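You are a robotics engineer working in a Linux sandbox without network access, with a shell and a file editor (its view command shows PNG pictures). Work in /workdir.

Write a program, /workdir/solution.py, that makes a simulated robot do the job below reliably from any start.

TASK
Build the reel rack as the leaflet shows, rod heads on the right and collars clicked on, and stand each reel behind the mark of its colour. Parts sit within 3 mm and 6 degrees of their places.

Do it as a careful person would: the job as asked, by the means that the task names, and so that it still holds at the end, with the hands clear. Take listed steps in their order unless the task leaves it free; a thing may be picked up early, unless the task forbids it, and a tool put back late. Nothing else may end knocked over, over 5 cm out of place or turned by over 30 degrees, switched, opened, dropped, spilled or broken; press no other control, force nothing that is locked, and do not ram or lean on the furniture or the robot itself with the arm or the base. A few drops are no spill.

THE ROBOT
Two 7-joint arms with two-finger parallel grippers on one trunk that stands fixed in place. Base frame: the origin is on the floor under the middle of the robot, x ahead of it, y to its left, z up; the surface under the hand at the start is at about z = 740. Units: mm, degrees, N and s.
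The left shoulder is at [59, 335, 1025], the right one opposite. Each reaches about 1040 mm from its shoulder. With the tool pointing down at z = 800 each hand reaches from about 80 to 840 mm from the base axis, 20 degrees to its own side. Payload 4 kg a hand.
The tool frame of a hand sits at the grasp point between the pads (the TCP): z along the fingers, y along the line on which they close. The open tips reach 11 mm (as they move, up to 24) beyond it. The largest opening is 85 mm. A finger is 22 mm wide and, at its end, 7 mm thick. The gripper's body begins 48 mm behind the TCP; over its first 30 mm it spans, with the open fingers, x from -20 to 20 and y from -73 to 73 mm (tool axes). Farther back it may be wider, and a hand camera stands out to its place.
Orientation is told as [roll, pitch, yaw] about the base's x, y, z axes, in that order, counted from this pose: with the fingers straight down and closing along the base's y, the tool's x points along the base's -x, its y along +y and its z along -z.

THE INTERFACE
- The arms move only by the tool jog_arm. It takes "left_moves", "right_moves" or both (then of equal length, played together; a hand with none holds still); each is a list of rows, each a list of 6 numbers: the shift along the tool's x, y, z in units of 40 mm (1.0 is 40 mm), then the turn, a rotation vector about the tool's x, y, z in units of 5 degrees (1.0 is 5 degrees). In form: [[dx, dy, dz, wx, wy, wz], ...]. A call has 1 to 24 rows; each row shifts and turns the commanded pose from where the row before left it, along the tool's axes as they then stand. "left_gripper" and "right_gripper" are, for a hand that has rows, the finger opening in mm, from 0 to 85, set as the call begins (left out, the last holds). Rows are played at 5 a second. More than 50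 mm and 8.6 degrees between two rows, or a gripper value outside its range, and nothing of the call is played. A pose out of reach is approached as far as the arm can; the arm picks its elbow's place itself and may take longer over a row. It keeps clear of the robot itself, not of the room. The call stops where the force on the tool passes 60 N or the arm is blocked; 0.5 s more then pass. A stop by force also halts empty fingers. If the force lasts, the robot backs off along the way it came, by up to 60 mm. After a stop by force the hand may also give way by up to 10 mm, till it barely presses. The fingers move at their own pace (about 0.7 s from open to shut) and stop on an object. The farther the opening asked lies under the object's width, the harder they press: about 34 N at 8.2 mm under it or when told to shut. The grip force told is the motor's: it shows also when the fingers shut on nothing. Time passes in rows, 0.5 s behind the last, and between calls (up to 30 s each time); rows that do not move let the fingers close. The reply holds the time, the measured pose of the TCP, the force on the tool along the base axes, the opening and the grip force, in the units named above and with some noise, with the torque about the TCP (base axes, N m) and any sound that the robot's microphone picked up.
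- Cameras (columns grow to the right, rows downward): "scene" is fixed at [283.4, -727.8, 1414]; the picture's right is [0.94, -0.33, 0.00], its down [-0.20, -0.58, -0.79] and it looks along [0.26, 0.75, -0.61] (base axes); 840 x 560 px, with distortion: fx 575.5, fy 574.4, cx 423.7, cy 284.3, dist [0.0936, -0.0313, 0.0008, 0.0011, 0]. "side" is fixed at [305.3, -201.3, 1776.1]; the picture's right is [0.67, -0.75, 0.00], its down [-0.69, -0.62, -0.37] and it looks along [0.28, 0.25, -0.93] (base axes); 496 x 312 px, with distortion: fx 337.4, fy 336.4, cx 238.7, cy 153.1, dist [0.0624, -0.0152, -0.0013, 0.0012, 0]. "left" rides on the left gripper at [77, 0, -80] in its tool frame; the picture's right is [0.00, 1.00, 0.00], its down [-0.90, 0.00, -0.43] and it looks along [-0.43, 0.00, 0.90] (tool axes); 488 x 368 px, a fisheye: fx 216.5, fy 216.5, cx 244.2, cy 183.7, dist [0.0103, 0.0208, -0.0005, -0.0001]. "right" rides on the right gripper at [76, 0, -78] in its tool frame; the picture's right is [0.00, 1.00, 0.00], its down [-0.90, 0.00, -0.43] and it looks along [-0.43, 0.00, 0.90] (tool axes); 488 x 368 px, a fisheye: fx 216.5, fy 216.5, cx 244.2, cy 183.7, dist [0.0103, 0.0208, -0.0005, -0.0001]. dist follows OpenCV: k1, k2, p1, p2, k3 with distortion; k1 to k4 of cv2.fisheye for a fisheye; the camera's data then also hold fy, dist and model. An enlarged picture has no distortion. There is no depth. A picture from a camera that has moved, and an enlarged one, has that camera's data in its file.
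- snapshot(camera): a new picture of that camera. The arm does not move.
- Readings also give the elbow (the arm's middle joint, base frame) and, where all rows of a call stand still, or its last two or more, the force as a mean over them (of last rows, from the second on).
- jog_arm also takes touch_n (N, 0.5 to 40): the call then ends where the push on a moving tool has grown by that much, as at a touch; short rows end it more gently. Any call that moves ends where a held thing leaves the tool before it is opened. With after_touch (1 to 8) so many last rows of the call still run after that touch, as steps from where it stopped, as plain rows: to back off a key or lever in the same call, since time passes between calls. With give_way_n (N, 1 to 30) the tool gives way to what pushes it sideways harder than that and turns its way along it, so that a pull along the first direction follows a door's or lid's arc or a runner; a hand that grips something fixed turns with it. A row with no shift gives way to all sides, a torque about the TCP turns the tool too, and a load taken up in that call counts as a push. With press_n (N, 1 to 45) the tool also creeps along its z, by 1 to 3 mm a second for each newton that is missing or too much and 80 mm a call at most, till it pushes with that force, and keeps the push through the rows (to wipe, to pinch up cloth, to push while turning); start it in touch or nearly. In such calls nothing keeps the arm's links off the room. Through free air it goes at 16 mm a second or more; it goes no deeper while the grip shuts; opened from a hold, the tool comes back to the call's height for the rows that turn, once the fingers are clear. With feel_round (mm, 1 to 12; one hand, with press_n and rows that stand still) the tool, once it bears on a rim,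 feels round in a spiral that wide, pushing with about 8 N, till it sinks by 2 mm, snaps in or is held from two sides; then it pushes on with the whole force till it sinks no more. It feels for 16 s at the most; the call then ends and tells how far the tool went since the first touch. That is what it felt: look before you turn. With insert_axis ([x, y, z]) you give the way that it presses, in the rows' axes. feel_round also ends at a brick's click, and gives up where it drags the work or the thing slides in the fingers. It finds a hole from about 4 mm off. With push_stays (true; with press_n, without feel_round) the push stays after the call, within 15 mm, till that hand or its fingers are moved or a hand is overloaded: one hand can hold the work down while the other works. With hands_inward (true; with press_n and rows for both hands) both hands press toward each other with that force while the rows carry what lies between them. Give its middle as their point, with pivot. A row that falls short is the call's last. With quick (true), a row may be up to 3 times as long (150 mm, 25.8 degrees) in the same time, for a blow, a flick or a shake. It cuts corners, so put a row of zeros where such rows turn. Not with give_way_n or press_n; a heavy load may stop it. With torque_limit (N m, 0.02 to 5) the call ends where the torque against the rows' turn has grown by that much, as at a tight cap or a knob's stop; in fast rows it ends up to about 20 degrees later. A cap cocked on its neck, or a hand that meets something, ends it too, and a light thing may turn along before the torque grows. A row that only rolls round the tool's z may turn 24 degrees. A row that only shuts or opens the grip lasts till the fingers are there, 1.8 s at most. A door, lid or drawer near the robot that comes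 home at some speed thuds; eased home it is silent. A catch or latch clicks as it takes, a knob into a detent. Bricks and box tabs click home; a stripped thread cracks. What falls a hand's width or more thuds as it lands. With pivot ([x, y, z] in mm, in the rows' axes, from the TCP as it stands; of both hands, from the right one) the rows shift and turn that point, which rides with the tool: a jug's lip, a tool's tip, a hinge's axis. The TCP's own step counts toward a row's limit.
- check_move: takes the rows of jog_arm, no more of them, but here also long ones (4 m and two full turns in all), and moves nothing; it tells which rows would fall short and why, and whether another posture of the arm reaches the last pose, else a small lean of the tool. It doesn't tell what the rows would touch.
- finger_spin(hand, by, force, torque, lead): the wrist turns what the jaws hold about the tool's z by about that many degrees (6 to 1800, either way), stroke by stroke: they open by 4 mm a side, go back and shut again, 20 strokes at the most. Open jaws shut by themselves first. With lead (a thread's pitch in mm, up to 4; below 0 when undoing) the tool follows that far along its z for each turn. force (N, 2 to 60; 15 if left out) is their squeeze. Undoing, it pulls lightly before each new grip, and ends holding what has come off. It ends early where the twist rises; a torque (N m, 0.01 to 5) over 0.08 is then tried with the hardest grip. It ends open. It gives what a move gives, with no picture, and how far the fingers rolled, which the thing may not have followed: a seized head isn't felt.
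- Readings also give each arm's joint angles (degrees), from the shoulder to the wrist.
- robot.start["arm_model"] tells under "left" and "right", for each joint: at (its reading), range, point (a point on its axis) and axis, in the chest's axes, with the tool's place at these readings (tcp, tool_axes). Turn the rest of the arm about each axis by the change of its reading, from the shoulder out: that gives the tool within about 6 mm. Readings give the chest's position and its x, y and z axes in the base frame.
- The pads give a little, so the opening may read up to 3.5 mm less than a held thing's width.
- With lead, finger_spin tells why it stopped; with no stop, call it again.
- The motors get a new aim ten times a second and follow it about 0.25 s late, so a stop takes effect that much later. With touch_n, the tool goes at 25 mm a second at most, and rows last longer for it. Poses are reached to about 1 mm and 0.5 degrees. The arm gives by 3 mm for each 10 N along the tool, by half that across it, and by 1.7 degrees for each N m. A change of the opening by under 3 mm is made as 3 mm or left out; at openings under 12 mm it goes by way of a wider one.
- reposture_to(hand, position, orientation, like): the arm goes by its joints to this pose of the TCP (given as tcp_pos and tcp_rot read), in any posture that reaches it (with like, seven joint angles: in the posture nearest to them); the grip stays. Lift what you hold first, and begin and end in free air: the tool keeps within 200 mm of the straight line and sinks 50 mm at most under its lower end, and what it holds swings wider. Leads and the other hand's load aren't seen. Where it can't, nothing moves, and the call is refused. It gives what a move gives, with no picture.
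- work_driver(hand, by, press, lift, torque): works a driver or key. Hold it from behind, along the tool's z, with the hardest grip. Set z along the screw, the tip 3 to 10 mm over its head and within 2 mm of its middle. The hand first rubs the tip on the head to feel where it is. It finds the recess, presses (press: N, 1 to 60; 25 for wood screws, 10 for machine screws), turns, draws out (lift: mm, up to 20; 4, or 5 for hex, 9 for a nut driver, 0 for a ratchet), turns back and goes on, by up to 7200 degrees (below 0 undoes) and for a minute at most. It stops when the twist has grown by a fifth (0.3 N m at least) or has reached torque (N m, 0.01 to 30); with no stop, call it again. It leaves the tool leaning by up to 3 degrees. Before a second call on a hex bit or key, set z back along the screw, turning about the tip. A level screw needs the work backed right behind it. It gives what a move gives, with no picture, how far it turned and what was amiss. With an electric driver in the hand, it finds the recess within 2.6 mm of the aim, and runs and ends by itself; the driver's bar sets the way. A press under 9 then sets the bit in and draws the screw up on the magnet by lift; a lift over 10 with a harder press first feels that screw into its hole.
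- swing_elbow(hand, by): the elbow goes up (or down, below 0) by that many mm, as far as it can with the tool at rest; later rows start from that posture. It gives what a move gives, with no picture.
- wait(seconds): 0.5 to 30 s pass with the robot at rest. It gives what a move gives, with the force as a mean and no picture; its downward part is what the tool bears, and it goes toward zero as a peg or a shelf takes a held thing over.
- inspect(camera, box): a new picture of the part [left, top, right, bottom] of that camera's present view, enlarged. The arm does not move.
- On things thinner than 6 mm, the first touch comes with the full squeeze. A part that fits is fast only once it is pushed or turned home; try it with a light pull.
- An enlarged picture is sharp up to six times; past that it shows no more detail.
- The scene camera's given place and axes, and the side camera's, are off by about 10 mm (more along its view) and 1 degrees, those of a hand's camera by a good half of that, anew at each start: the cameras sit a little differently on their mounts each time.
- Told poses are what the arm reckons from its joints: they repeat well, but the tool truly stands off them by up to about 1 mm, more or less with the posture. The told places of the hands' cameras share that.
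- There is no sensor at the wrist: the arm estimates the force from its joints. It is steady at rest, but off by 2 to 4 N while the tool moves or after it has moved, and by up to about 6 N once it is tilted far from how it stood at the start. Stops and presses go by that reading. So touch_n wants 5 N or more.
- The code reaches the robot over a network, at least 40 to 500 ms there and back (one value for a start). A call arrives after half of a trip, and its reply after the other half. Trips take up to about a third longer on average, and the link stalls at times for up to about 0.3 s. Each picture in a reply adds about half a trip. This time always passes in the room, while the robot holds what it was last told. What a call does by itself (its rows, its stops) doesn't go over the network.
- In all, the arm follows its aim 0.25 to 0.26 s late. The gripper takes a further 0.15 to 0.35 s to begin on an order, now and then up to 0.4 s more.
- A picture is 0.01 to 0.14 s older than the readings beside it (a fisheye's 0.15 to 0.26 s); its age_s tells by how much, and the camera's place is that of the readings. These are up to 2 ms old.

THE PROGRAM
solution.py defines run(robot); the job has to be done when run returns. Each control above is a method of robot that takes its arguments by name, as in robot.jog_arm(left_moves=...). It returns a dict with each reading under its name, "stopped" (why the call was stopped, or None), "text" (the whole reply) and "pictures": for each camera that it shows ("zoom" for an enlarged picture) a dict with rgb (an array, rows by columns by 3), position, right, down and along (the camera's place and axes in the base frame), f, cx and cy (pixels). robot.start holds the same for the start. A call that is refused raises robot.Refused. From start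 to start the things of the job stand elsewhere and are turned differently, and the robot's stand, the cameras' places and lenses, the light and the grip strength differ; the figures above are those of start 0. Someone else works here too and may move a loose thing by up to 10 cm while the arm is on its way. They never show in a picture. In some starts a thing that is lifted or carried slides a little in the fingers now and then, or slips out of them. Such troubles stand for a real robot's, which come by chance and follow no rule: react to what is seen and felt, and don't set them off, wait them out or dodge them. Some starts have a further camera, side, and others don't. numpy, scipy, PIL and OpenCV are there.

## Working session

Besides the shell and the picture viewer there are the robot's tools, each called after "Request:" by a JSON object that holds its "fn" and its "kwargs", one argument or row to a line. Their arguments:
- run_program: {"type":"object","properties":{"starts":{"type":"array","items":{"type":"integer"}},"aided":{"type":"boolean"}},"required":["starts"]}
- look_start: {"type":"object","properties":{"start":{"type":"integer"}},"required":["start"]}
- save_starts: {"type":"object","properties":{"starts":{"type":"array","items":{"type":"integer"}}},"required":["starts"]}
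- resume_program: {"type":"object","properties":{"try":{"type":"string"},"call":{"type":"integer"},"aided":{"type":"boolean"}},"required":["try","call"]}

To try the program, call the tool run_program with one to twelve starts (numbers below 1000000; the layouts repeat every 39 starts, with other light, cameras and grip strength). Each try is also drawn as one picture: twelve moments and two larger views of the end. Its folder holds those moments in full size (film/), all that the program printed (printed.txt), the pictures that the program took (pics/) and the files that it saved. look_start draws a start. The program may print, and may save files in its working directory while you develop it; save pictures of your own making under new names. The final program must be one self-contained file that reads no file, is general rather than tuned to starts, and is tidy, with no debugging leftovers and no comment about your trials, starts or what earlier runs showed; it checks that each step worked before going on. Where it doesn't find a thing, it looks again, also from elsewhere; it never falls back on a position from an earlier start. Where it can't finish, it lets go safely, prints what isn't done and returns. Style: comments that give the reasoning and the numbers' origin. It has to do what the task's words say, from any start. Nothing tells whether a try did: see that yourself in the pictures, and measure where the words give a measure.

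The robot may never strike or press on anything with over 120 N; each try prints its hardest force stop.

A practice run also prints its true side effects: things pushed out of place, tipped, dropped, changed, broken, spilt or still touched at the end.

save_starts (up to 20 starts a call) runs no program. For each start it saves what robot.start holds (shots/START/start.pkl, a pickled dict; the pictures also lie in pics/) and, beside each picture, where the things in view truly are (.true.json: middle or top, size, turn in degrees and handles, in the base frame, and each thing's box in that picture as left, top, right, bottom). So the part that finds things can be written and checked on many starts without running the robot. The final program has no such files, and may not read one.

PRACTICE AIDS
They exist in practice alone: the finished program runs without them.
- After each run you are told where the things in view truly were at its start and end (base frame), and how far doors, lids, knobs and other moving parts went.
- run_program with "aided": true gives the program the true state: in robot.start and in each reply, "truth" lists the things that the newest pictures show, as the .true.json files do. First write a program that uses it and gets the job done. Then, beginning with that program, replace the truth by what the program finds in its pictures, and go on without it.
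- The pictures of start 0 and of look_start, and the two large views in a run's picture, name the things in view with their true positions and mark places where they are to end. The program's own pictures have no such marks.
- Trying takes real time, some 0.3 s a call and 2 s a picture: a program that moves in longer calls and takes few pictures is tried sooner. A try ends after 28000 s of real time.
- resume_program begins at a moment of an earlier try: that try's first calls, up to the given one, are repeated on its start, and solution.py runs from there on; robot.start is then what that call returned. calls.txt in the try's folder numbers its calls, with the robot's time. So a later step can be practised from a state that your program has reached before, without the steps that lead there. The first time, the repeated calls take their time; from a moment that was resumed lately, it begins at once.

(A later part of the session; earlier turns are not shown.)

```bash
cd /workdir && cat src/65_plan.py src/70_bench.py
```

```text
# ----------------------------------------------------------------------------
# Where parts go, and how they are held
# ----------------------------------------------------------------------------

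HOVER = 105.0  # this far back from a grasp, the hand's camera has the part in the middle of its view
REEL_Z = ROD_Z + np.sqrt((REEL_RADIUS + ROD_RADIUS) ** 2 - HOLE_Y ** 2)  # a reel rests on both rods
ROUND = ("rod", "collar") + COLOURS  # their turn about their own x doesn't matter


def twins(kind, T):
    """The poses in which a part looks the same as at T."""
    return [T] if kind in ("base", "rod") else [T, T @ pose(axes=turn(X if kind == "collar" else Z, 180))]


class Seat:
    """A part's place in the rack's axes. It goes in along 'way', from 'standoff' mm before the place, with the
    hand's camera on the side 'camera'. 'eyes' are the directions from which the free hand watches, and 'leads'
    the part's points that have to hit their holes. With 'lanes', it comes from so far behind the rack."""

    def __init__(self, name, kind, hand, T, way, standoff, camera, eyes, leads=((0, 0, 0),), lanes=()):
        self.name, self.kind, self.hand, self.T = name, kind, hand, T
        self.way, self.standoff, self.camera, self.eyes, self.leads, self.lanes = way, standoff, camera, eyes, leads, lanes

    def holds(self, T):
        """Whether a part at T, in the rack's axes, sits within the task's 3 mm and 6 degrees.
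        A rod may stand out three times as far: its collar draws it home."""
        if self.kind in ROUND:
            angle = min(angle_between(P[:3, 0], T[:3, 0]) for P in twins(self.kind, self.T))
        else:
            angle = min(apart(P, T)[1] for P in twins(self.kind, self.T))
        off = apply(inv(self.T), T[:3, 3]) / [3 if self.kind == "rod" else 1, 1, 1]
        return np.linalg.norm(off) < 3 and angle < 6


LANES = (125, 112, 95)  # the longer the better, as far as the arm reaches
ROD_SIDES = (("back", HOLE_Y), ("front", -HOLE_Y))
SEATS = (  # in the leaflet's order
    [Seat(f"divider {i + 1}", "divider", "left", pose((x, 0, SLOT_FLOOR)), -Z, 38, Y, [(0.85, 0, 1)],
          [(0, -52, 0), (0, 52, 0)], LANES) for i, x in enumerate(SLOTS)]
    + [Seat(f"{side} rod", "rod", "right", level((WALL_OUTSIDE, y, ROD_Z + 1), 180), -X, ROD_LENGTH + 14, X,
            [(-0.45, -0.8, 0.85), (-0.45, 0.15, 1)], [(ROD_LENGTH, 0, 0)]) for side, y in ROD_SIDES]
    + [Seat(f"{side} collar", "collar", "left", pose((-WALL_OUTSIDE - COLLAR_LENGTH / 2, y, ROD_Z - 0.5)), X, 24, -X,
            [(0.7, 0, 1)]) for side, y in ROD_SIDES]
    + [Seat("tape guide", "guide", "left", pose((0, PEG_Y, PLATE_TOP)), -Z, 26, -Y, [(0.85, -0.3, 0.9)],
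            [(-73, 0, 0), (73, 0, 0)])]
    + [Seat(f"{colour} reel", colour, "left", pose((x, 0, REEL_Z)), -Z, 62, Y, [(0.85, 0, 1)], lanes=LANES)
       for colour, x in zip(COLOURS, BAYS)])


class Fitted(Body):
    """A part in its seat: it goes wherever the rack goes."""

    def __init__(self, seat, rack):
        super().__init__(SHAPES[seat.kind], rack.chain[0], Link(seat.T))
        self.seat, self.kind = seat, seat.kind


class Grip:
    """A way to pinch a part, in its own axes: the pads close along 'across' on 'width' mm, from 'opening'. The tips
    go 'bite' mm beyond 'point', or up to 'spare' less where they would meet the table or the part's own 'floor'.
    The hand may lean by up to 'lean' about the closing line, and roll by up to 'roll' across it.
    With 'ahead', the camera is on the other side."""

    def __init__(self, across, point, width, opening, bite, spare=4.5, floor=-np.inf, lean=30, roll=0, ahead=None):
        self.across, self.point, self.width, self.opening = across, point, width, opening
        self.bite, self.spare, self.floor, self.ahead = bite, spare, floor, ahead
        self.tilts = list(itertools.product(range(-lean, lean + 1, 6), range(-roll, roll + 1, 6)))

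    def tools(self, T):
        """The tool's poses on a part at T."""
        across = T[:3, :3] @ self.across
        if abs(across[2]) > 0.71:
            return
        down, tip = unit(across * across[2] - Z), finger_tip(self.width)
        corners = box([-11, 11], np.array([-1, 1]) * (self.opening / 2 + 7), [tip])
        for y, (lean, roll) in itertools.product((across, -across), self.tilts):
            axes = np.c_[np.cross(y, down), y, down] @ turn(Y, lean) @ turn(X, roll)
            tool = pose(apply(T, self.point) + (self.bite - tip) * axes[:, 2], axes)
            lack = max(0, TABLE + 1.4 - apply(tool, corners)[:, 2].min(), self.floor - apply(inv(T) @ tool, corners)[:, 2].min())
            if lack < -self.spare * axes[2, 2] and (self.ahead is None or axes[:, 0] @ T[:3, :3] @ self.ahead < 0):
                yield backed_off(tool, lack / -axes[2, 2])


# The grips with which a part can go into the rack.
GRIPS = {
    # The fingers go into the second and fourth slot, over the base's centre of weight.
    "base": [Grip(X, (0, -13, PLATE_TOP), 60.2, 66, 5.5, 2.5, floor=SLOT_FLOOR + 1.5)],
    "divider": [Grip(X, (0, y, 51), 12, opening, 10) for opening in (19, 16) for y in (0, -10, 10)],
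    # The pads stay 2 mm behind the head's face and 3.5 mm behind the collar's, which have to meet the wall.
    "rod": [Grip(Y, (-13, 0, 0), 2 * HEAD_RADIUS, 28, 7, 3.5, lean=0, roll=30, ahead=X)],
    "collar": [Grip(Y, (-6.2, 0, 0), 2 * COLLAR_RADIUS, 28, 7.2, 3, lean=12, ahead=X)],
    # By its middle tooth: there is no room for a finger between the guide and the dividers.
    "guide": [Grip(X, (0, 0, 16), TOOTH, 23, 3.6, 3, floor=12.3)],
    **{colour: [Grip(X, (0, 0, 0), REEL_WIDTH, 28, 28 - REEL_RADIUS)] for colour in COLOURS}}

# Further grips, to bring a part nearer or to turn it over: leaned one way to take it, the other way to lay it down.
# There is none for a reel that lies flat: it is wider than the hand opens.
OTHER_GRIPS = {
    "divider": [Grip(Z, (0, 0, 31), DIVIDER_HEIGHT, 72, 4.5, 11, lean=48)]
               + [Grip(X, (0, y, 38), 12, 21, 8, lean=54) for y in (-30, 30)],
    "rod": [Grip(Y, (-8, 0, 0), 2 * HEAD_RADIUS, 28, 7, 3.5, lean=18, roll=24)],
    "collar": [Grip(Y, (0, 0, 0), 2 * COLLAR_RADIUS, 27, 7.2, 12, lean=54, roll=12),
               Grip(X, (0, 0, 0), COLLAR_LENGTH, 24, 7.2, 6, roll=6)],
    "guide": [Grip(Y, (0, 0, 10), 14.2, 23, 6), Grip(X, (0, 0, 16), TOOTH, 23, 3.6, 11, floor=4, lean=48)]}


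class Load(Body):
    """A part in a hand, which is the first link of its chain. The second is its slide between the pads."""
    SLIDE = [5, 0.8, 5, 0.7, 6, 0.7]

    def __init__(self, hand, part, grip, tool):
        pinch = pose((0, 0, finger_tip(grip.width) - 8))
        super().__init__(part.shape, hand, Link(pinch, self.SLIDE), Link(inv(tool @ pinch) @ part.T))
        self.hand, self.part, self.kind, self.grip, self.grasp = hand, part, part.kind, grip, tool

    @property
    def in_hand(self):
        return self.chain[1].T @ self.chain[2].T

    @property
    def sag(self):
        """How far the part can slide and swing down before it leaves the fingers."""
        return 8.0 if self.kind in ("base", "collar") else 22.0

    def search(self, views):
        """Fits the slide to the pictures: from where it was and, while that fits badly, from farther off."""
        (_, slide, grasp), before, trials = self.chain, self.chain[1].T, []
        pairs, size = [(view.loosened(None), self) for view in views], 0.4 if self.kind == "collar" else 1
        if self.kind == "collar":  # pinched across its corners, it may roll onto its flats
            grasp.T = grasp.first @ pose(axes=turn(X, 30 * (self.hand.gap < COLLAR_RADIUS + COLLAR_FLAT)))
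        for swing, x, z in itertools.product((0, -15, 15, -30, 30, -45, 45), (0, -12, 12), (0, 10, -10)):
            slide.T = before @ from_twist(size * np.array([x, 0, z, 0, swing, 0]))
            trials.append((np.mean(fit(pairs, np.maximum(size * np.array([9, 9, 6, 4, 2.5, 1.5, 1]), 1))), slide.T))
            if trials[-1][0] > 0.7:
                break
        slide.T = max(trials, key=lambda trial: trial[0])[1]

    def seen_at(self, T):
        self.chain[1].T = inv(self.hand.T) @ T @ inv(self.chain[2].T)

    def tools_for(self, T):
        """The tool's poses that put the part at T; a round one is turned about its axis till the tool is most upright."""
        tool, roll = inv(self.in_hand), self.kind in ROUND and abs(T[2, 0]) < 0.5
        return [P @ pose(axes=turn(X, roll * (heading(-P[2, 1:3]) - heading(tool[1:3, 2])))) @ tool for P in twins(self.kind, T)]


def backed_off(T, distance):
    return T @ pose((0, 0, -distance))


# ----------------------------------------------------------------------------
# Knowing the table, and getting about over it
# ----------------------------------------------------------------------------

HEADROOM = 9.5  # mm over whatever a hand or its load passes
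CREEP = 6.0     # and so much more for a load, which may slide down a little in the fingers
KIT = {**dict.fromkeys(COLOURS, 1), "rod": 2, "divider": 5, "guide": 1, "collar": 2}  # easiest to tell first
PLATE = box([-93, 93], [-91, 58], [PLATE_TOP])


class Bench:
    """Where everything is, how the hands get round it, and how they look at it."""

    def __init__(self, robot):
        self.rig = Rig(robot)
        self.rack, self.load = None, None
        self.loose, self.fitted, self.tote = [], {}, []
        self.disturbed = set()  # the kinds that may no longer lie as they were laid out
        self.misses = collections.defaultdict(list)  # for each kind, where one was expected and couldn't be taken
        self.clutter = np.full(MAP_SIZE, TABLE + 110, np.float32)  # until surveyed: as high as the reels

    def assembly(self):
        held = self.load and self.load.part
        return [self.rack, *self.fitted.values()] if self.rack and self.rack is not held else []

    def still_loose(self, kind):
        return KIT[kind] - sum(body.kind == kind for body in self.fitted.values())

    def missed(self, part):
        return sum(np.linalg.norm(part.middle - miss) < 15 for miss in self.misses[part.kind])

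    def relief(self, margin, without=None, low_clutter=True):
        clutter = self.clutter if low_clutter else np.where(self.clutter > TABLE + LOW_CLUTTER, self.clutter, TABLE)
        return Relief(clutter, [body for body in self.loose + self.assembly() if body is not without], margin)

    def crowded(self, hand, poses):
        other = self.rig.other(hand).body()
        return any(overlap(hand.body(T), other, 30.0) for T in poses[::-3])

    def make_room(self, hand, poses):
        if self.crowded(hand, poses):
            if self.load and self.load.hand is not hand:
                raise Setback("the hands are in each other's way")
            self.park(self.rig.other(hand))

    def hop(self, hand, goal, gap):
        """The goals that lead an empty hand straight to the goal or, if anything is in the way, just over it."""
        line = np.array([hand.aim] + hand.path([goal], 8.0))
        lack = HEADROOM - self.relief(8).clearance(swept(line, make_hand(round(max(hand.gap, gap))).skin))
        height = (line[:, 2, 3] + lack).max()
        return [shifted(T, Z * max(height - T[2, 3], 0)) for T in (hand.aim, goal) if lack.max() > 0] + [goal]

    def travel(self, hand, goal, gap):
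        """Goes to the goal. Fingers that stand between things are lifted out before they open."""
        goals = self.hop(hand, goal, gap)
        self.make_room(hand, hand.path(goals, FAST))
        if len(goals) > 1 and gap > hand.gap + 5:
            hand.move(goals.pop(0))
        hand.move(*goals, grip=gap, rest=1)
        hand.raise_elbow()

    def park(self, hand):
        at = np.array([400, hand.side * 430, 1020])
        if np.linalg.norm(hand.T[:3, 3] - at) > 5:
            goal = tool_down(at, heading(at - hand.shoulder) + np.clip(hand.winding(hand.aim), 60, 300))
            hand.move(*self.hop(hand, goal, hand.gap))
            hand.raise_elbow()
        if hand.twisted:
            hand.untwist()

    def carry(self, goal):
        """Takes the load to the goal, slowly and by the way on which it would fall least far: over the table if it can."""
        load, hand, relief = self.load, self.load.hand, self.relief(8)
        held, fingers = apply(load.in_hand, load.shape.skin), make_hand(round(hand.gap)).skin
        start, end = hand.aim[:2, 3], goal[:2, 3]

        def route(via, turning, stride=1):
            """The turning poses along two straight legs, each as low as it may be, and the legs' length."""
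            poses, legs = np.array([hand.aim] + turning), np.cumsum(np.linalg.norm([0 * via, via - start, end - via], axis=1))
            for axis in (0, 1):
                poses[:, axis, 3] = np.interp(np.linspace(0, legs[-1], len(poses)), legs, [start[axis], via[axis], end[axis]])
            points = swept(poses, held[::stride])
            poses[:, 2, 3] += HEADROOM - np.min([relief.clearance(swept(poses, fingers[::stride])), relief.clearance(points) - CREEP,
                                                 points[..., 2].min(1) - TABLE - load.sag], 0)
            return poses, legs[-1]

        def risk(via):
            poses, length = route(via, turning, 5)
            return length * np.mean((swept(poses, held[::5])[..., 2].min(1) - TABLE) ** 2)

        turning = hand.path([goal], FAST, rows=40)
        low = np.maximum(np.minimum(start, end) - 180, WORK_AREA[0] + 90)  # well away from the table's edge
        high = np.minimum(np.maximum(start, end) + 180, WORK_AREA[1] - 90)
        vias = sorted([(start + end) / 2, *grid(*map(np.arange, low, high, (45, 45))).reshape(-1, 2)], key=risk)
        via = next((via for via in vias if all(hand.can_take(T, 6) for T in route(via, turning, 5)[0])), (start + end) / 2)
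        length = np.linalg.norm(via - start) + np.linalg.norm(end - via)
        poses, _ = route(via, hand.path([goal], FAST, rows=int(length / CARRY) + 1))
        # It rises a row before it has to, and no faster than it goes; it doesn't dip under a high goal at the end.
        heights, rows = ndimage.maximum_filter1d(poses[:, 2, 3], 3), np.arange(len(poses))
        heights[-1] = max(heights[-1], goal[2, 3])
        poses[:, 2, 3] = (heights - CARRY * np.abs(rows - rows[:, None])).max(1)
        rise, sink = (np.linspace(a, b, 2 + int(apart(a, b)[0] / CARRY)) for a, b in ((hand.aim, poses[0]), (poses[-1], goal)))
        self.make_room(hand, poses)
        LOG('carry', load.kind, 'via', via, 'length %.0f' % length, 'fall', (swept(poses, held)[..., 2].min(1) - TABLE).round()[::3])
        self.rig.play({hand: [*rise[1:], *poses, *sink, goal]})
        hand.raise_elbow()

    def look(self, hand, points, margin=10.0):
        view = hand.photograph(points, margin)
        view.screens += self.assembly() + ([self.load] if self.load else [])
        return view

    def watch(self, hand, points, toward_eye, distances=(300, 350, 400, 450), margin=10.0):
        """Photographs the points from about that direction, with the least awkward pose of the hand."""
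        target, mount, relief, choices = (points.min(0) + points.max(0)) / 2, hand.mount.T, self.relief(15), []
        for detour in (np.zeros(3), *(angle * way for angle in (12, 24) for way in (X, -X, Y, -Y))):
            ray = -Rotation.from_rotvec(detour, degrees=True).apply(unit(toward_eye))
            for yaw in range(0, 360, 15):
                upright = tool_down((0, 0, 0), yaw)[:3, :3]
                swing = Rotation.align_vectors(ray, upright @ mount[:3, 2])[0].as_rotvec(degrees=True)
                lean = max(np.linalg.norm(swing) - 10, 0)  # 10 degrees off the camera's axis is clear of the fingers
                axes = turn(swing, lean) @ upright
                for distance in distances:
                    T = pose(target - distance * ray - axes @ mount[:3, 3], axes)
                    if lean < 35 and hand.can_take(T):
                        swivel = abs(hand.winding(T) - hand.winding(hand.aim))
                        choices.append((lean + 3 * np.linalg.norm(detour) + 0.1 * swivel + 0.2 * distance, T))
        for _, T in sorted(choices, key=lambda choice: choice[0]):
            if relief.clearance(apply(T, make_hand(85).skin)) > 15 and not (
                    self.load and (self.crowded(hand, [T]) or self.crowded(hand, hand.path(self.hop(hand, T, 85), FAST)))):
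                self.travel(hand, T, 85)
                return self.look(hand, points, margin)
        raise Setback(f"the {hand.name} hand has nowhere to watch from")

    def wide_views(self, thorough=False):
        """Four pictures from 300 mm up that cover the table; if thorough, four more from nearer and farther."""
        views = []
        for hand in self.rig.hands:
            if hand.T[2, 3] < 1000 or hand.side * hand.T[1, 3] < 0 or hand.twisted:
                self.park(hand)
        for x, *ys in [(540, 130, -370), (540, 370, -130)] + thorough * [(400, 220, -220), (660, 220, -220)]:
            self.rig.move_both(*([tool_down((x, y, 1040), 90 * np.sign(y))] for y in ys), rest=1,
                               grips=dict.fromkeys(self.rig.hands, 85))
            for hand, y in zip(self.rig.hands, ys):
                views.append(hand.photograph(box([x - 270, x + 310], [y - 220 * hand.side, y + 180 * hand.side], [TABLE]), 0))
        return views

    def survey(self, views):
        """Finds the rack, all parts that are still loose, and what else stands about."""
        self.follow_rack(views)
        table, earlier, self.loose = Survey(views), self.loose, []
        for kind in KIT:
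            if self.still_loose(kind):
                lies = usual_lies(kind) if kind in self.disturbed else [AS_DELIVERED[kind]]
                count = self.still_loose(kind) + min(len(self.misses[kind]), 2)  # the best ones may be look-alikes
                self.loose += table.parts(lies, count, [part for part in earlier if part.kind == kind], self.assembly() + self.loose)
        self.tote += [part.middle for part in self.loose if part.kind in COLOURS]
        self.clutter = table.clutter(self.assembly() + self.loose, self.tote)
        LOG('survey', [(p.kind, p.lie.steps, *p.middle.round().tolist(), round(float(p.merit), 2)) for p in self.loose], 'rack', self.rack.middle)
        return table

    def follow_rack(self, views):
        """Finds the rack again, wherever it has gone."""
        for view in views:
            view.screens = view.hands + self.assembly() + ([self.load] if self.load else [])
        before = self.rack.T
        if refine(self.rack, views).merit < 0.75:
            self.rack.rest_at(before)
            trials = []
            for T in [before] + [T for view in views for T in guesses(view, self.rack.lie, WORK_AREA, 2)]:
                self.rack.rest_at(T)
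                trials.append((refine(self.rack, views, (8, 6, 4, 3, 2, 1.2, 0.8)).merit, self.rack.T))
            merit, T = max(trials, key=lambda trial: trial[0])
            self.rack.rest_at(T if merit > 0.4 else before)
            if merit <= 0.4:
                raise Setback("the rack is not in sight")
        self.rack.rest_at(self.rack.T)

    def align(self, views):
        """Fits the rack to close pictures. The first one counts as told; the others may err as their arms do."""
        self.rack.rest_at(self.rack.T)
        before = self.rack.T
        for view in views[1:]:
            view.chain[0].sigma = 2 * ARM_ERROR
        agreements = fit([(view, self.rack) for view in views], (6, 4, 2.5, 1.5, 1, 0.6))
        LOG('align', np.round(agreements, 2), twist(inv(before) @ self.rack.T))
        for view in views:
            view.chain[0].sigma = None
        if max(agreements) < 0.6:
            self.rack.rest_at(before)
            raise Setback("the rack is not where it was")

    def calibrate(self):
        """Finds the base, and from three pictures of it with each hand turned differently, where the cameras
        truly sit on the hands (up to 16 mm off their told places) and how the two arms' reckonings differ."""
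        for hand in self.rig.hands:
            hand.mount.T = hand.told_mount
        wide = self.wide_views(thorough="base" in self.disturbed)
        base, views = find_base(wide, WORK_AREA), []
        if base is None:
            raise Setback("the base is not in sight")
        rack = Part(base.lie, level((*base.T[:2, 3], TABLE), heading(base.T[:3, 0])), [30, 30, 0.1, 0.02, 0.02, 8])
        middle = rack.middle * [1, 1, 0] + Z * TABLE
        for hand in self.rig.hands[::-1]:
            self.park(self.rig.other(hand))
            for winding in (90, 180, 270)[::hand.side]:
                T = tool_down(middle + 175 * Z, heading(middle - hand.shoulder) + winding) @ pose((-45, 0, 0))
                hand.move(hand.within_reach(T, middle), rest=1)
                views.append(hand.photograph(base.points, 20))
                seen, tool = find_base(views[-1:], middle[:2] + [[-170], [170]]), views[-1].chain[0]
                if seen is None:
                    raise Setback("the base has moved")
                tool.T, tool.sigma = rack.T @ inv(seen.T) @ tool.T, ARM_ERROR  # the fit starts with the edges in place
        for hand in self.rig.hands:
            hand.mount.sigma = np.array([8, 8, 12, 0.7, 0.7, 0.7])
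        agreements = fit([(view, rack) for view in views], (2, 2, 1.5, 1, 1, 0.6))
        for hand in self.rig.hands:
            hand.mount.sigma = None
        if min(agreements) < 0.75 or max(apart(view.chain[0].first, view.chain[0].T)[0] for view in views) > 3:
            raise Setback("the pictures of the base don't agree")
        for hand in self.rig.hands:
            tools = [view.chain[0] for view in views if view.chain[1] is hand.mount]
            error = np.mean([apply(tool.T @ inv(tool.first), middle) - middle for tool in tools], 0)
            hand.offset, hand.aim = hand.offset + error, shifted(hand.aim, error)
            LOG('offset', hand.name, hand.offset, np.round(agreements, 2))
        self.rack = Part(base.lie, rack.T)
        self.survey(wide)
```

```bash
cd /workdir && cat src/75_handle.py; sed -n 1,200p src/80_job.py
```

```text
# ----------------------------------------------------------------------------
# Picking parts up and laying them down
# ----------------------------------------------------------------------------

GUARD = 9.0  # N: a touch that ends a careful move; the reading drifts by up to 4 N


class Handler(Bench):
    def __init__(self, robot):
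        super().__init__(robot)
        self.in_work = None  # the part or the load that was handled last

    def plan(self, part, grips, hands, suits):
        """The best load that a hand can make of the part: in reach, upright, clear of all else, fit for its purpose.
        Once a part has been given up twice, the low clutter is taken for shadows and left to the fingers' touch."""
        reliefs = [self.relief(margin, without=part, low_clutter=self.missed(part) < 2) for margin in (0, 2, 5)]
        choices = [(angle_between(tool[:3, 2], -Z) + 2 * rank + 0.01 * hand.stretch(tool) + 0.02 * abs(hand.winding(tool) - 180),
                    hand, grip, tool) for rank, grip in enumerate(grips) for tool in grip.tools(part.T) for hand in hands
                   if hand.can_take(tool) and hand.can_take(backed_off(tool, 40))]
        best, least = None, np.inf
        for cost, hand, grip, tool in sorted(choices, key=lambda choice: choice[0]):
            if cost >= least:
                break
            points = swept([backed_off(tool, back) for back in (0, 15, 40)], make_hand(grip.opening).skin)
            tight = sum(relief.clearance(points).min() < 0 for relief in reliefs)
            load = Load(hand, part, grip, tool)
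            if tight < 3 and cost + 8 * tight ** 2 < least and suits(load):
                best, least = load, cost + 8 * tight ** 2
        return best

    def find_again(self, part, view):
        """Updates the part from a close picture. A collar is told, and its ends apart, by its seam."""
        view.screens = [body for body in view.screens if body is not part]
        anchor = apply(part.chain[0].T, part.lie.anchor)
        others = [other for other in self.loose if other is not part]
        found = [seen for seen in find([part.lie], [view], anchor[:2] + [[-24], [24]], 3, [part], close=True)
                 if seen.merit > CLOSE_MERIT[part.kind] and not any(overlap(seen, other, -3.0) for other in others)]
        places = [seen.chain[0].T for seen in found[:1]]
        if places and part.kind == "collar" and part.lie.steps == 0:  # a seam is a tenth darker, and grain a hundredth
            LOG('seam', np.round([seam_depth(view, places[0] @ level((0, 0, 0), yaw) @ part.lie.T) for yaw in (0, 180)], 3))
            places = [T for T in (places[0], places[0] @ level((0, 0, 0), 180)) if seam_depth(view, T @ part.lie.T) > 0.035]
        elif places and part.kind == "collar" and found[0].merit < 0.9:  # on its end, only its outline tells it from a pulley
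            places = []
        if len(places) != 1:
            self.misses[part.kind].append(part.middle)
            raise Setback(f"the {part.kind} is not where it seemed to be")
        part.rest_at(places[0])
        LOG('find_again', part.kind, 'merit %.2f' % found[0].merit, part.middle, 'yaw %.1f' % heading(part.T[:3, 0]), 'true', TRUE(part.kind, part.middle))
        DRAW([view], [part])

    def pinch(self, load):
        """Feels the last stretch to the grasp, and closes the fingers."""
        hand = load.hand
        if hand.move(load.grasp, step=SLOW, rest=1, touch_n=GUARD):
            raise Setback(f"the fingers met something on the way to the {load.kind}")
        hand.set_grip(0)
        if not -4 < hand.gap - load.grip.width < 2:  # the pads give a little
            raise Setback(f"the fingers closed to {hand.gap:.1f} mm on the {load.kind}")

    def pick(self, part, plan):
        """Looks at the part from above its grasp and again from just before it, then takes it.
        Tells whether the plan gave a grasp on the part as it turned out to lie."""
        self.in_work, load = part, plan()
        for _ in range(2):  # once more from the new side, if the look has changed the grasp
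            if load is None:
                break
            hand, before = load.hand, load
            hover = hand.within_reach(backed_off(load.grasp, HOVER), part.middle)
            lack = HEADROOM - self.relief(8).clearance(apply(hover, make_hand(85).skin))
            self.travel(hand, shifted(hover, Z * max(lack, 0)), 85)
            self.find_again(part, self.look(hand, part.points, 25))
            load = plan()
            if load and load.hand is hand and apart(before.grasp, load.grasp)[1] < 20:
                break
        if load is None:
            return False
        hand, tool, grip = load.hand, load.grasp, load.grip
        LOG('grasp', hand.name, twist(inv(tool_down(tool[:3, 3], lean_and_yaw(tool)[1])) @ tool)[3:], 'width', grip.width)
        depth = finger_tip(grip.width) - apply(load.in_hand, part.shape.skin)[:, 2].min()
        hand.set_grip(grip.opening)
        self.travel(hand, backed_off(tool, min(depth + 14, 70)), grip.opening)
        if part.kind != "rod" and agreement(self.look(hand, part.points), part, 2.0) < 0.35:
            raise Setback(f"the {part.kind} has moved")
        self.pinch(load)
        self.in_work = self.load = load
        self.loose = [other for other in self.loose if other is not part]
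        return True

    def release(self):
        """Opens no wider than the part's neighbours allow, and draws back to where the camera sees it."""
        load, hand = self.load, self.load.hand
        self.in_work, self.load = Part(load.part.lie, load.T @ inv(load.part.lie.T)), None
        hand.set_grip(min(load.grip.opening, hand.gap + (4 if load.kind in COLOURS else 8)))
        hand.resync()
        hand.move(backed_off(hand.aim, 30), step=2 * SLOW)
        hand.move(hand.within_reach(backed_off(hand.aim, HOVER - 30), self.in_work.middle), rest=1)

    def laying(self, load, places):
        """The most upright pose of the tool that lays the load at one of the places, and that place; or None."""
        choices = [(angle_between(tool[:3, 2], -Z) + 0.05 * abs(load.hand.winding(tool) - 180) + 0.2 * rank, tool, place)
                   for rank, place in enumerate(places) for tool in load.tools_for(place.T)
                   if load.hand.can_take(tool) and load.hand.can_take(backed_off(tool, 40))]
        relief = choices and self.relief(5, without=load.part)
        for _, tool, place in sorted(choices, key=lambda choice: choice[0]):
            if relief.clearance(apply(tool, make_hand(load.grip.opening).skin)) > 0:
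                return tool, place
        return None

    def set_down(self, tool, place):
        """Lowers the load onto the table by touch. A hand that is relieved of the base's 7 N feels that, too."""
        hand, part = self.load.hand, self.load.part
        self.carry(shifted(tool, Z * (HEADROOM + self.load.sag)))
        hand.move(shifted(tool, -0.5 * Z), step=3.0, rest=1, touch_n=GUARD + 6 * (part is self.rack))
        self.release()
        if part is self.rack:
            part.rest_at(place.T)
        else:
            self.loose.append(place)

    def study(self, kind, site):
        """The parts of a kind that lie near the site in any way, as two close pictures show them."""
        reach = 60 + np.ptp(SHAPES[kind].skin, axis=0).max() / 2
        points = [*site[:2], TABLE + 20] + box([-reach, reach], [-reach, reach], [0])
        hand = self.rig.left if site[1] > -100 else self.rig.right
        views = [self.watch(hand, points, eye) for eye in ((-0.1, 0.5 * hand.side, 1), (-0.45, -0.35 * hand.side, 1))]
        found = find_fallen(kind, views, site[:2] + [[-reach], [reach]])
        LOG('study', kind, site, [(p.lie.steps, p.middle.round(), round(float(p.merit), 2)) for p in found], 'true', TRUE(kind, site))
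        DRAW(views, found[:1])
        # A rod may stick in the rack's holes.
        others = [other for other in self.loose if other.kind != kind] + self.assembly() * (kind != "rod")
        found = [part for part in found if part.merit > CLOSE_MERIT[kind] + 0.1 and part.points[:, 2].min() > TABLE - 4
                 and not any(overlap(part, other, -9 if other is self.rack else -5) for other in others)]
        return [part for part in found if part.merit > 0.7 * found[0].merit]  # a ghost fits only one of the pictures


# ----------------------------------------------------------------------------
# Building the rack
# ----------------------------------------------------------------------------

TRIES = 7  # for each step


class Job(Handler):
    def __init__(self, robot):
        super().__init__(robot)
        self.placed = self.checked = False
        self.retreat = None  # where a hand that is pushing a part home would draw back to
        self.suspects = []   # kinds and places of the parts that have to be looked for closely

    # ---- the base

    def rack_places(self, without=None):
        """Places before the robot, marks toward it, with room for the hands to bring rods and collars, best first.
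        Farther to the right than y = -180, the left hand doesn't reach the last bay."""
        parts = [part for part in self.loose if part is not without]
        now, later = Relief(self.clutter, parts, 14), Relief(self.clutter, [part for part in parts if part.kind != "divider"], 6)
        footprint = grid(np.arange(-93, 94, 6), np.arange(-91, 59, 6), [1]).reshape(-1, 3)
        lanes = grid(np.arange(-160, 345, 6), np.arange(-60, 61, 6), [12]).reshape(-1, 3)
        spots = grid(np.arange(350, 560, 10), np.arange(-180, 60, 10), [TABLE]).reshape(-1, 3)
        for spot in spots[np.argsort(np.hypot(2 * (spots[:, 0] - 420), spots[:, 1] + 100))]:
            T = level(spot, -90)
            if now.clearance(apply(T, footprint)) > 0 and later.clearance(apply(T, lanes)) > 0:
                yield Part(self.rack.lie, T)

    def clear_room(self):
        """Lays aside a part that is in the way of every place for the rack."""
        for part in self.loose:
            room = next(self.rack_places(without=part), None)
            if room and self.lay_aside(part, room, room):
                return
        raise Setback("there is no room to build the rack")

    def bring_base(self):
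        places = list(itertools.islice(self.rack_places(), 1))
        if not places:
            return self.clear_room()
        if not self.load and not self.pick(self.rack, lambda: self.plan(
                self.rack, GRIPS["base"], self.rig.hands, lambda load: self.laying(load, places))):
            raise Setback("a neighbour of the base had to be laid aside" if self.unblock(self.rack, places[0])
                          else "there is no good grasp on the base")
        hand, laying = self.load.hand, self.laying(self.load, places)
        if laying is None:
            raise Setback("the base's place is out of reach")
        self.set_down(*laying)
        hand.set_grip(85)
        self.find_again(self.rack, self.look(hand, self.rack.points, 25))
        if apart(self.rack.T, places[0].T)[1] > 5:
            raise Setback("the base has turned in the fingers")
        self.placed = True

    def draw_rack_from(self, part):
        """Slides the rack away from a part that has fallen next to it, by its most central divider or else by its
        slots. Tells whether it did."""
        here = self.rack.T[:3, 3]
        shifts = [place.T[:3, 3] - here for place in self.rack_places(without=part) if apart(place.T, self.rack.T)[0] < 50]
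        if not shifts or not any(overlap(part, body, 40.0) for body in self.assembly()):
            return False
        shift = max(shifts, key=lambda shift: shift @ (here - part.middle))
        handle = min((body for body in self.fitted.values() if body.kind == "divider"),
                     key=lambda divider: abs(divider.seat.T[0, 3]), default=self.rack)
        load = self.plan(handle, GRIPS[handle.kind], self.rig.hands, lambda load: load.hand.can_take(shifted(load.grasp, shift)))
        if load is None:
            return False
        hand, opening = load.hand, load.grip.opening
        self.travel(hand, backed_off(load.grasp, 40), opening)
        self.pinch(load)
        hand.move(shifted(load.grasp, shift), step=3.0, rest=1)
        hand.set_grip(opening)
        self.rack.rest_at(shifted(self.rack.T, shift))
        return True

    # ---- fetching a part for its seat

    def seat_tool(self, load, seat, back=0.0):
        """The tool's pose that has the load so far before its seat."""
        tools = load.tools_for(self.rack.T @ seat.T)
        tool = max(tools, key=lambda T: T[:3, 0] @ self.rack.T[:3, :3] @ seat.camera)
        return shifted(tool, -back * self.rack.T[:3, :3] @ seat.way)

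    def suits(self, load, seat):
        """Whether the hand can put its load into the seat, and keeps off the rack with it."""
        hand, tool = load.hand, self.seat_tool(load, seat)
        return (hand.name == seat.hand and load.grip in GRIPS[seat.kind] and angle_between(tool[:3, 2], -Z) < 36
                and hand.can_take(tool) and hand.can_take(self.seat_tool(load, seat, seat.standoff))
                and not any(overlap(hand.body(tool, load.grip.width), body, 0.7) for body in self.assembly()))

    def plan_for(self, part, seat):
        return self.plan(part, GRIPS[part.kind], [getattr(self.rig, seat.hand)], lambda load: self.suits(load, seat))

    def plan_relay(self, part, places):
        grips = OTHER_GRIPS.get(part.kind, []) + GRIPS[part.kind]
        return self.plan(part, grips, self.rig.hands, lambda load: self.laying(load, places))

    def relay(self, part, places):
        """Lays the part at one of the places and gives it as it lies there; None if there is no grasp for that."""
        if not self.pick(part, lambda: self.plan_relay(part, places)):
            return None
        tool, place = self.laying(self.load, places)
        self.set_down(tool, place)
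        return place

    def lay_aside(self, part, blocked, rack):
        """Lays a part whose turn hasn't come away from what it blocks, and out of the hands' way at the rack's place.
        Tells whether it could."""
        def suitable(place):
            x, y, _ = apply(inv(rack.T), place.points).T
            return (((x < -250) | (y > 110)).all() and np.linalg.norm(place.points - blocked.middle, axis=1).min() > 160
                    and (not self.placed or self.plan_for(place, seat)))

        seat = next(seat for seat in SEATS if seat.kind == part.kind)
        places = filter(suitable, self.free_places(part, seat, LIES[part.kind][0]))
        return self.relay(part, list(itertools.islice(places, 24))) is not None

    def unblock(self, part, rack):
        """Lays aside the nearest neighbour that may keep the hands from the part. Tells whether there was one."""
        def distance(other):
            return np.linalg.norm((other.points - part.middle)[:, :2], axis=1).min()

        near = [other for other in self.loose if other is not part and other.kind != "collar" and distance(other) < 110]
        return any(self.lay_aside(other, part, rack) for other in sorted(near, key=distance))

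    def free_places(self, part, seat, lie):
        """Where the part could lie so with room for the fingers round it, the handiest for the seat's hand first."""
        relief = self.relief(45, without=part)
        spots = grid(np.arange(340, 640, 40), np.arange(-380, 380, 40), [TABLE]).reshape(-1, 3)
        handy = (500, 110) if seat.hand == "left" else (540, -330)
        yaws = heading((self.rack.T @ seat.T)[:3, 0]) + np.array([0, 45, -45, 90, -90, 135, -135, 180])
        places = (Part(lie, level(spot, yaw)) for spot in sorted(spots, key=lambda spot: np.linalg.norm(spot[:2] - handy)) for yaw in yaws)
        return (place for place in places if relief.clearance(place.points + Z) > 0)

    def resting_places(self, part, seat, steps):
        """Free places where the part could lie so many steps from upright, and be taken on from there."""
        onward = self.resting_places(part, seat, steps - 1) if steps else None
        return list(itertools.islice((place for place in self.free_places(part, seat, LIES[part.kind][steps])
                                      if (self.plan_relay(place, onward) if steps else self.plan_for(place, seat))), 12))

    def fetch(self, seat):
        """Takes the nearest part for the seat. One that can't be taken as the seat needs is first laid on a free
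        spot, and turned over on the way if it has fallen."""
        def distance(part):
            return np.hypot(*((part.middle - self.rack.middle)[:2] * [0.5, 1])) + 150 * self.missed(part)

        parts, stuck = sorted((part for part in self.loose if part.kind == seat.kind), key=distance), []
        if not parts:
            raise Setback(f"no {seat.kind} is in sight")
        for part in parts[:self.still_loose(seat.kind)]:
            for _ in range(5):
                if self.pick(part, lambda: self.plan_for(part, seat)):
                    return
                laid = self.relay(part, self.resting_places(part, seat, max(part.lie.steps - 1, 0)))
                if laid is None:
                    break
                part = laid
            stuck.append(part)
        if any(self.draw_rack_from(part) or self.unblock(part, self.rack) for part in stuck):
            raise Setback(f"room had to be made round the {seat.name}")
        self.misses[seat.kind] += [part.middle for part in stuck]
        raise Setback(f"there is no good grasp on the {seat.name}")

    def put_aside(self, seat):
        """Lays the load on a free spot: upright if the hand can, else just as it is held."""
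        load = self.load
        as_held = Lie(load.kind, load.T[:3, :3], max(load.points[:, 2].min() - load.hand.body().points[:, 2].min() + 3, 0))
        laying = (self.laying(load, self.resting_places(load.part, seat, 0))
                  or self.laying(load, list(itertools.islice(self.free_places(load.part, seat, as_held), 200))))
        if laying is None:
            raise Setback(f"there is no free spot for the {seat.kind}")
        self.set_down(*laying)

    # ---- putting a part into its seat

    def approach(self, seat):
        """Brings the load before its seat. Dividers and reels come from behind, in their own plane:
        if one slips there, it doesn't fall across the others."""
        load, hand = self.load, self.load.hand
        goal, relief = self.seat_tool(load, seat, seat.standoff), self.relief(8)
        for length in seat.lanes:
            lane = length * self.rack.T[:3, 1]
            behind = shifted(goal, lane)
            if hand.can_take(behind, 6) and relief.clearance(apply(behind @ load.in_hand, load.shape.skin)) > HEADROOM:
                break
        else:
            return self.carry(goal)
        self.carry(behind)
        self.align([self.look(hand, apply(self.rack.T, PLATE), 0)])
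        goal = self.seat_tool(load, seat, seat.standoff)
        self.make_room(hand, [goal])
        hand.move(shifted(goal, lane), goal, step=CARRY, rest=1)

    def measure(self, seat):
        """Finds the rack, and how the load lies in the fingers, in the same pictures of both hands."""
        load, hand, plate = self.load, self.load.hand, apply(self.rack.T, PLATE)
        self.rack.rest_at(self.rack.T)
```

```bash
cd /workdir && sed -n 200,470p src/80_job.py
```

```text
        self.rack.rest_at(self.rack.T)
        rack_before, load_before = self.rack.T, load.T
        views = [] if load.kind == "rod" else [self.look(hand, load.points) if load.kind == "collar" else self.look(hand, plate, 0)]
        reach = 90 if load.kind in COLOURS + ("guide",) else 70
        points = plate if load.kind == "collar" else apply(load.T, seat.leads).mean(0) + box([-reach, reach], [-reach, reach], [0])
        for eye in seat.eyes:
            views.append(self.watch(self.rig.other(hand), points, self.rack.T[:3, :3] @ eye))
            views[-1].chain[0].sigma = ARM_ERROR * (1 if load.kind == "collar" else 2)
        rack_seen = fit([(view, self.rack) for view in views], (9, 6, 4, 2.5, 1.5, 1, 0.6))
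        if load.kind == "rod":
            for view in views:
                view.screens = view.hands + self.loose
            T, gleam = locate_shaft(views, load.T)
            load.seen_at(T)
            load_seen = [2 * gleam]  # a gleam stands out by 0.4 or more
        else:
            showing = views[:1] if load.kind == "collar" else views  # from the other hand, the fingers hide a collar
            load.search(showing)
            load_seen = fit([(view, load) for view in showing] + [(view, self.rack) for view in views],
                            (1.5, 1, 0.6))[:len(showing)]
        LOG('measure', seat.name, np.round(rack_seen, 2), np.round(load_seen, 2), 'slide', twist(inv(load.chain[1].first) @ load.chain[1].T), 'rack', twist(inv(rack_before) @ self.rack.T))
        DRAW(views, [self.rack, load])
        if max(rack_seen) < 0.65 or max(load_seen) < 0.5 or min(load_seen) < 0.25:  # a black edge may be lost in shadow
            self.rack.rest_at(rack_before)
            load.seen_at(load_before)
            raise Setback("the rack is not where it was" if max(rack_seen) < 0.65 else f"the {seat.name} is not held as it was")

    def line_up(self, seat):
        """Holds the load just before its seat, and corrects till the pictures ask for little more."""
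        load, hand = self.load, self.load.hand
        if apart(hand.T, self.seat_tool(load, seat, seat.standoff))[0] > 15:
            self.approach(seat)
        for _ in range(3):
            self.measure(seat)
            if not self.suits(load, seat):
                raise Setback(f"the {seat.name} can't go in as it is held")
            goal = self.seat_tool(load, seat, seat.standoff)
            shift, angle = apart(hand.T, goal)
            hand.settle(goal, apply(load.in_hand, seat.leads))
            if shift < 5 and angle < 2.5:
                return
        raise Setback(f"the {seat.name} doesn't come to rest before its seat")

    def brace(self, seat):
        """Sets the free hand's fingers behind what the push would drive away: the left wall or the rod's head."""
        hand, out = self.rig.other(self.load.hand), self.rack.T[:3, :3] @ seat.way
        x, y, gap = (-WALL_OUTSIDE - 11.5, 0, 22) if seat.kind == "rod" else (WALL_OUTSIDE + HEAD_LENGTH + 11.5, seat.T[1, 3], 0)
        tool = tool_down(apply(self.rack.T, (x, y, ROD_Z - 7 + finger_tip(gap))), heading(-out))
        self.travel(hand, shifted(tool, 22 * out), gap)
        hand.move(tool, step=3.0, rest=1, touch_n=GUARD)

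    def push_home(self, seat):
        load, hand = self.load, self.load.hand
        tool, way = self.seat_tool(load, seat), self.rack.T[:3, :3] @ seat.way
        sideways = seat.way[2] == 0
        home = shifted(hand.aim, way * ((tool[:3, 3] - hand.aim[:3, 3]) @ way))

        def short():
            return (home[:3, 3] - hand.T[:3, 3]) @ way

        self.retreat = shifted(home, -seat.standoff * way)
        if sideways:
            self.brace(seat)
        hand.move(shifted(home, (3.5 if sideways else 1.5) * way), step=4.0, rest=1, touch_n=6 if load.kind in COLOURS else GUARD + 3)
        LOG('short %.1f' % short(), 'side', twist(inv(tool) @ hand.T))
        if load.kind not in ROUND and 4 < short() < 12:  # it stands on the slot's rim or on the pegs
            hand.move(rest=2, press_n=12, feel_round=3, insert_axis=(way @ hand.aim[:3, :3]).tolist(), pressing=True)
            hand.resync()
            LOG('felt round, short %.1f' % short(), 'side', twist(inv(tool) @ hand.T))
        if short() > (8 if load.kind in COLOURS + ("collar",) else 4):  # a reel may have slid down in the fingers
            raise Setback(f"the {seat.name} did not go in")
        if load.kind == "collar":
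            self.click_on(way)
        elif load.kind not in ROUND:
            hand.move(shifted(hand.aim, 8 * way), hand.aim, step=1.5, pressing=True)  # about 20 N
        LOG('pushed %.1f' % short())
        self.fitted[seat.name], self.retreat = Fitted(seat, self.rack), None
        self.release()
        self.in_work = None
        if sideways:
            other = self.rig.other(hand)
            other.move(shifted(other.T, 15 * way), step=SLOW)

    def click_on(self, way):
        """Squeezes the collar and the rod together between both hands. It snaps at about 26 N, and the arms give
        by 6 mm for each 10 N."""
        left, right = self.rig.hands
        slack = {left: left.aim, right: right.aim}
        for depth in range(11, 28, 4):
            self.rig.move_both([shifted(slack[left], depth * way)], [shifted(slack[right], -depth * way)], 2.0, rest=2, pressing=True)
            snapped = "snap" in str(self.rig.reading.get("heard"))
            LOG('squeeze', depth, left.read("force"), right.read("force"), snapped)
            if snapped or abs(left.read("force") @ way) > 40:
                break
        self.rig.move_both([slack[left]], [slack[right]], SLOW, rest=1, pressing=True)
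        if not snapped:
            raise Setback("the collar did not click")

    def sits(self, seat, views):
        """Whether aligned pictures show the seat's part in it; None if they show too little of that place."""
        body = Body(SHAPES[seat.kind], Link(self.rack.T), Link(seat.T, [6 if seat.kind == "rod" else 2] + [2] * 5))
        for view in views:
            view.screens = view.hands + [self.rack] + [other for other in self.fitted.values() if other.seat is not seat]
        views = [view for view in views if len(visible_edges(view, body)[0]) > 12]
        if not views:
            return None
        agreements = fit([(view, body) for view in views])
        LOG('sits', seat.name, np.round(agreements, 2), twist(inv(seat.T) @ body.chain[1].T), 'true', TRUE(seat.kind, body.middle))
        DRAW(views, [self.rack, body])
        return bool(max(agreements) > 0.5 and seat.holds(body.chain[1].T))

    def fill(self, seat):
        if self.load and not self.suits(self.load, seat):
            self.put_aside(seat)
        if self.load is None:
            self.fetch(seat)
        load, hand = self.load, self.load.hand
        depth, *off = apply(inv(self.rack.T @ seat.T), load.T[:3, 3])
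        if seat.way[2] == 0 and -depth < seat.standoff - 11 and np.hypot(*off) < 12:
            hand.move(self.seat_tool(load, seat, -depth), step=2.0, rest=1, pressing=True)  # it is already part way in
        else:
            self.line_up(seat)
        self.push_home(seat)
        hand.set_grip(85)
        points = self.fitted[seat.name].points
        views = [self.look(hand, np.vstack([points, self.rack.points]), 0)]
        if seat.way[2]:
            views.append(self.look(self.rig.other(hand), points, 25))
        self.align(views)
        if seat.kind != "collar" and not self.sits(seat, views):  # for a collar, the click is the proof
            raise Setback(f"the {seat.name} does not sit right")

    def check_rack(self):
        """Looks at the rack from both sides, and gives the seats whose parts have left them."""
        points = np.vstack([body.points for body in self.assembly()])
        views = [self.watch(hand, points, self.rack.T[:3, :3] @ (-0.6 * hand.side, -0.3, 1), (350, 400, 450))
                 for hand in self.rig.hands]
        self.align(views)
        locked = ["collar"] + ["divider" for body in self.fitted.values() if body.kind == "rod"]  # these can't come out
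        return [body.seat for body in self.fitted.values() if body.kind not in locked and self.sits(body.seat, views) is False]

    def finish(self):
        if self.check_rack():
            raise Setback("a part has left its seat")
        self.checked = True

    # ---- getting over setbacks

    def withdraw(self):
        """Gets both hands out from between things. A part that is still held stays in the fingers."""
        if self.load and not self.load.hand.pinching:
            self.load = None
        if self.in_work and not self.load and self.in_work.kind != "base":
            self.suspects.append((self.in_work.kind, self.in_work.middle))
            self.in_work = None
        for hand in self.rig.hands:
            hand.resync()
            hand.raise_elbow()
        for hand in self.rig.hands:
            if self.load and self.load.hand is hand:
                if self.retreat is not None:
                    hand.move(self.retreat, step=SLOW, rest=1)
            elif hand.T[2, 3] < TABLE + 150:
                if hand.pinching:
                    hand.set_grip(hand.gap + 8)
                hand.move(hand.within_reach(backed_off(hand.aim, 40), hand.aim[:3, 3]), step=2 * SLOW)
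        self.retreat = None

    def recover(self, seat, count):
        """After the first setback with a part in hand, only the rack is looked for; after the second, the part is
        laid down. Without a load, the whole table is looked at afresh."""
        self.withdraw()
        if self.load and seat:
            other = self.rig.other(self.load.hand)
            self.park(other)
            self.follow_rack([self.watch(other, self.rack.points, (0, 0.6 * other.side, 1), (400, 450, 500), 110)])
            if count % 2 == 0:
                self.put_aside(seat)
                self.withdraw()
        if self.load or not self.rack:
            return
        views = self.wide_views(thorough=count > 1)
        table = self.survey(views)
        if self.fitted:
            for gone in self.check_rack():
                self.suspects.append((gone.kind, self.fitted.pop(gone.name).middle))
        for kind, site in self.suspects[-3:]:
            self.account_for(kind, site)
        self.suspects = [(kind, site) for kind, site in self.suspects[-3:] if self.missing(kind)]
        self.clutter = table.clutter(self.assembly() + self.loose, self.tote)

    def missing(self, kind):
        return sum(part.kind == kind for part in self.loose) < self.still_loose(kind)

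    def account_for(self, kind, site):
        """Looks closely for a part that was last seen at the site. It may have fallen into its seat."""
        nearest = min((part.middle for part in self.loose if part.kind == kind), default=site,
                      key=lambda middle: np.linalg.norm((middle - site)[:2]))
        if not self.missing(kind) and np.linalg.norm((nearest - site)[:2]) < 150:
            site = nearest
        found = self.study(kind, site)
        self.loose = [other for other in self.loose if other.kind != kind or not any(overlap(part, other, 8.0) for part in found)]
        for part in found:
            seats = [seat for seat in SEATS if seat.kind == kind != "collar" and seat.name not in self.fitted
                     and seat.holds(inv(self.rack.T) @ part.T)]
            if seats:
                self.fitted[seats[0].name] = Fitted(seats[0], self.rack)
            elif self.missing(kind) or kind == "collar":
                self.loose.append(part)

    def next_step(self):
        """The name, the seat and the method of what is to be done next, or None."""
        if self.rack is None:
            return "finding the parts", None, self.calibrate
        if not self.placed:
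            return "placing the base", None, self.bring_base
        for seat in SEATS:
            if seat.name not in self.fitted:
                return seat.name, seat, lambda: self.fill(seat)
        return None if self.checked else ("the last check", None, self.finish)

    def build(self):
        setbacks, shaken = collections.Counter(), False
        while step := self.next_step():
            name, seat, method = step
            try:
                if shaken:
                    self.recover(seat, setbacks[name])
                else:
                    SAVE(self, name)
                    method()
                    self.in_work = None
                shaken = False
            except Setback as setback:
                print(f"{name}: {setback}")
                LOG('SETBACK', name, setback)
                setbacks[name] += 1
                shaken = True
                self.disturbed.add(seat.kind if seat else "base")
                if setbacks[name] == TRIES:
                    return

    def leave(self):
        """Lowers whatever is still held till it touches, lets go, and takes both hands away."""
        self.withdraw()
        if self.load:
            hand = self.load.hand
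            hand.move(shifted(hand.aim, Z * (TABLE - self.load.points[:, 2].min())), step=3.0, touch_n=GUARD)
            self.release()
        for hand in self.rig.hands:
            self.park(hand)


def run(robot):
    job = Job(robot)
    try:
        job.build()
    finally:
        try:
            job.leave()
        except Setback as setback:
            print(f"the hands could not be taken away: {setback}")
    undone = [seat.name for seat in SEATS if seat.name not in job.fitted] + ["the last check"] * (not job.checked)
    print("Not done: " + ", ".join(undone) if undone else "The rack is built and the reels stand in it.")
```

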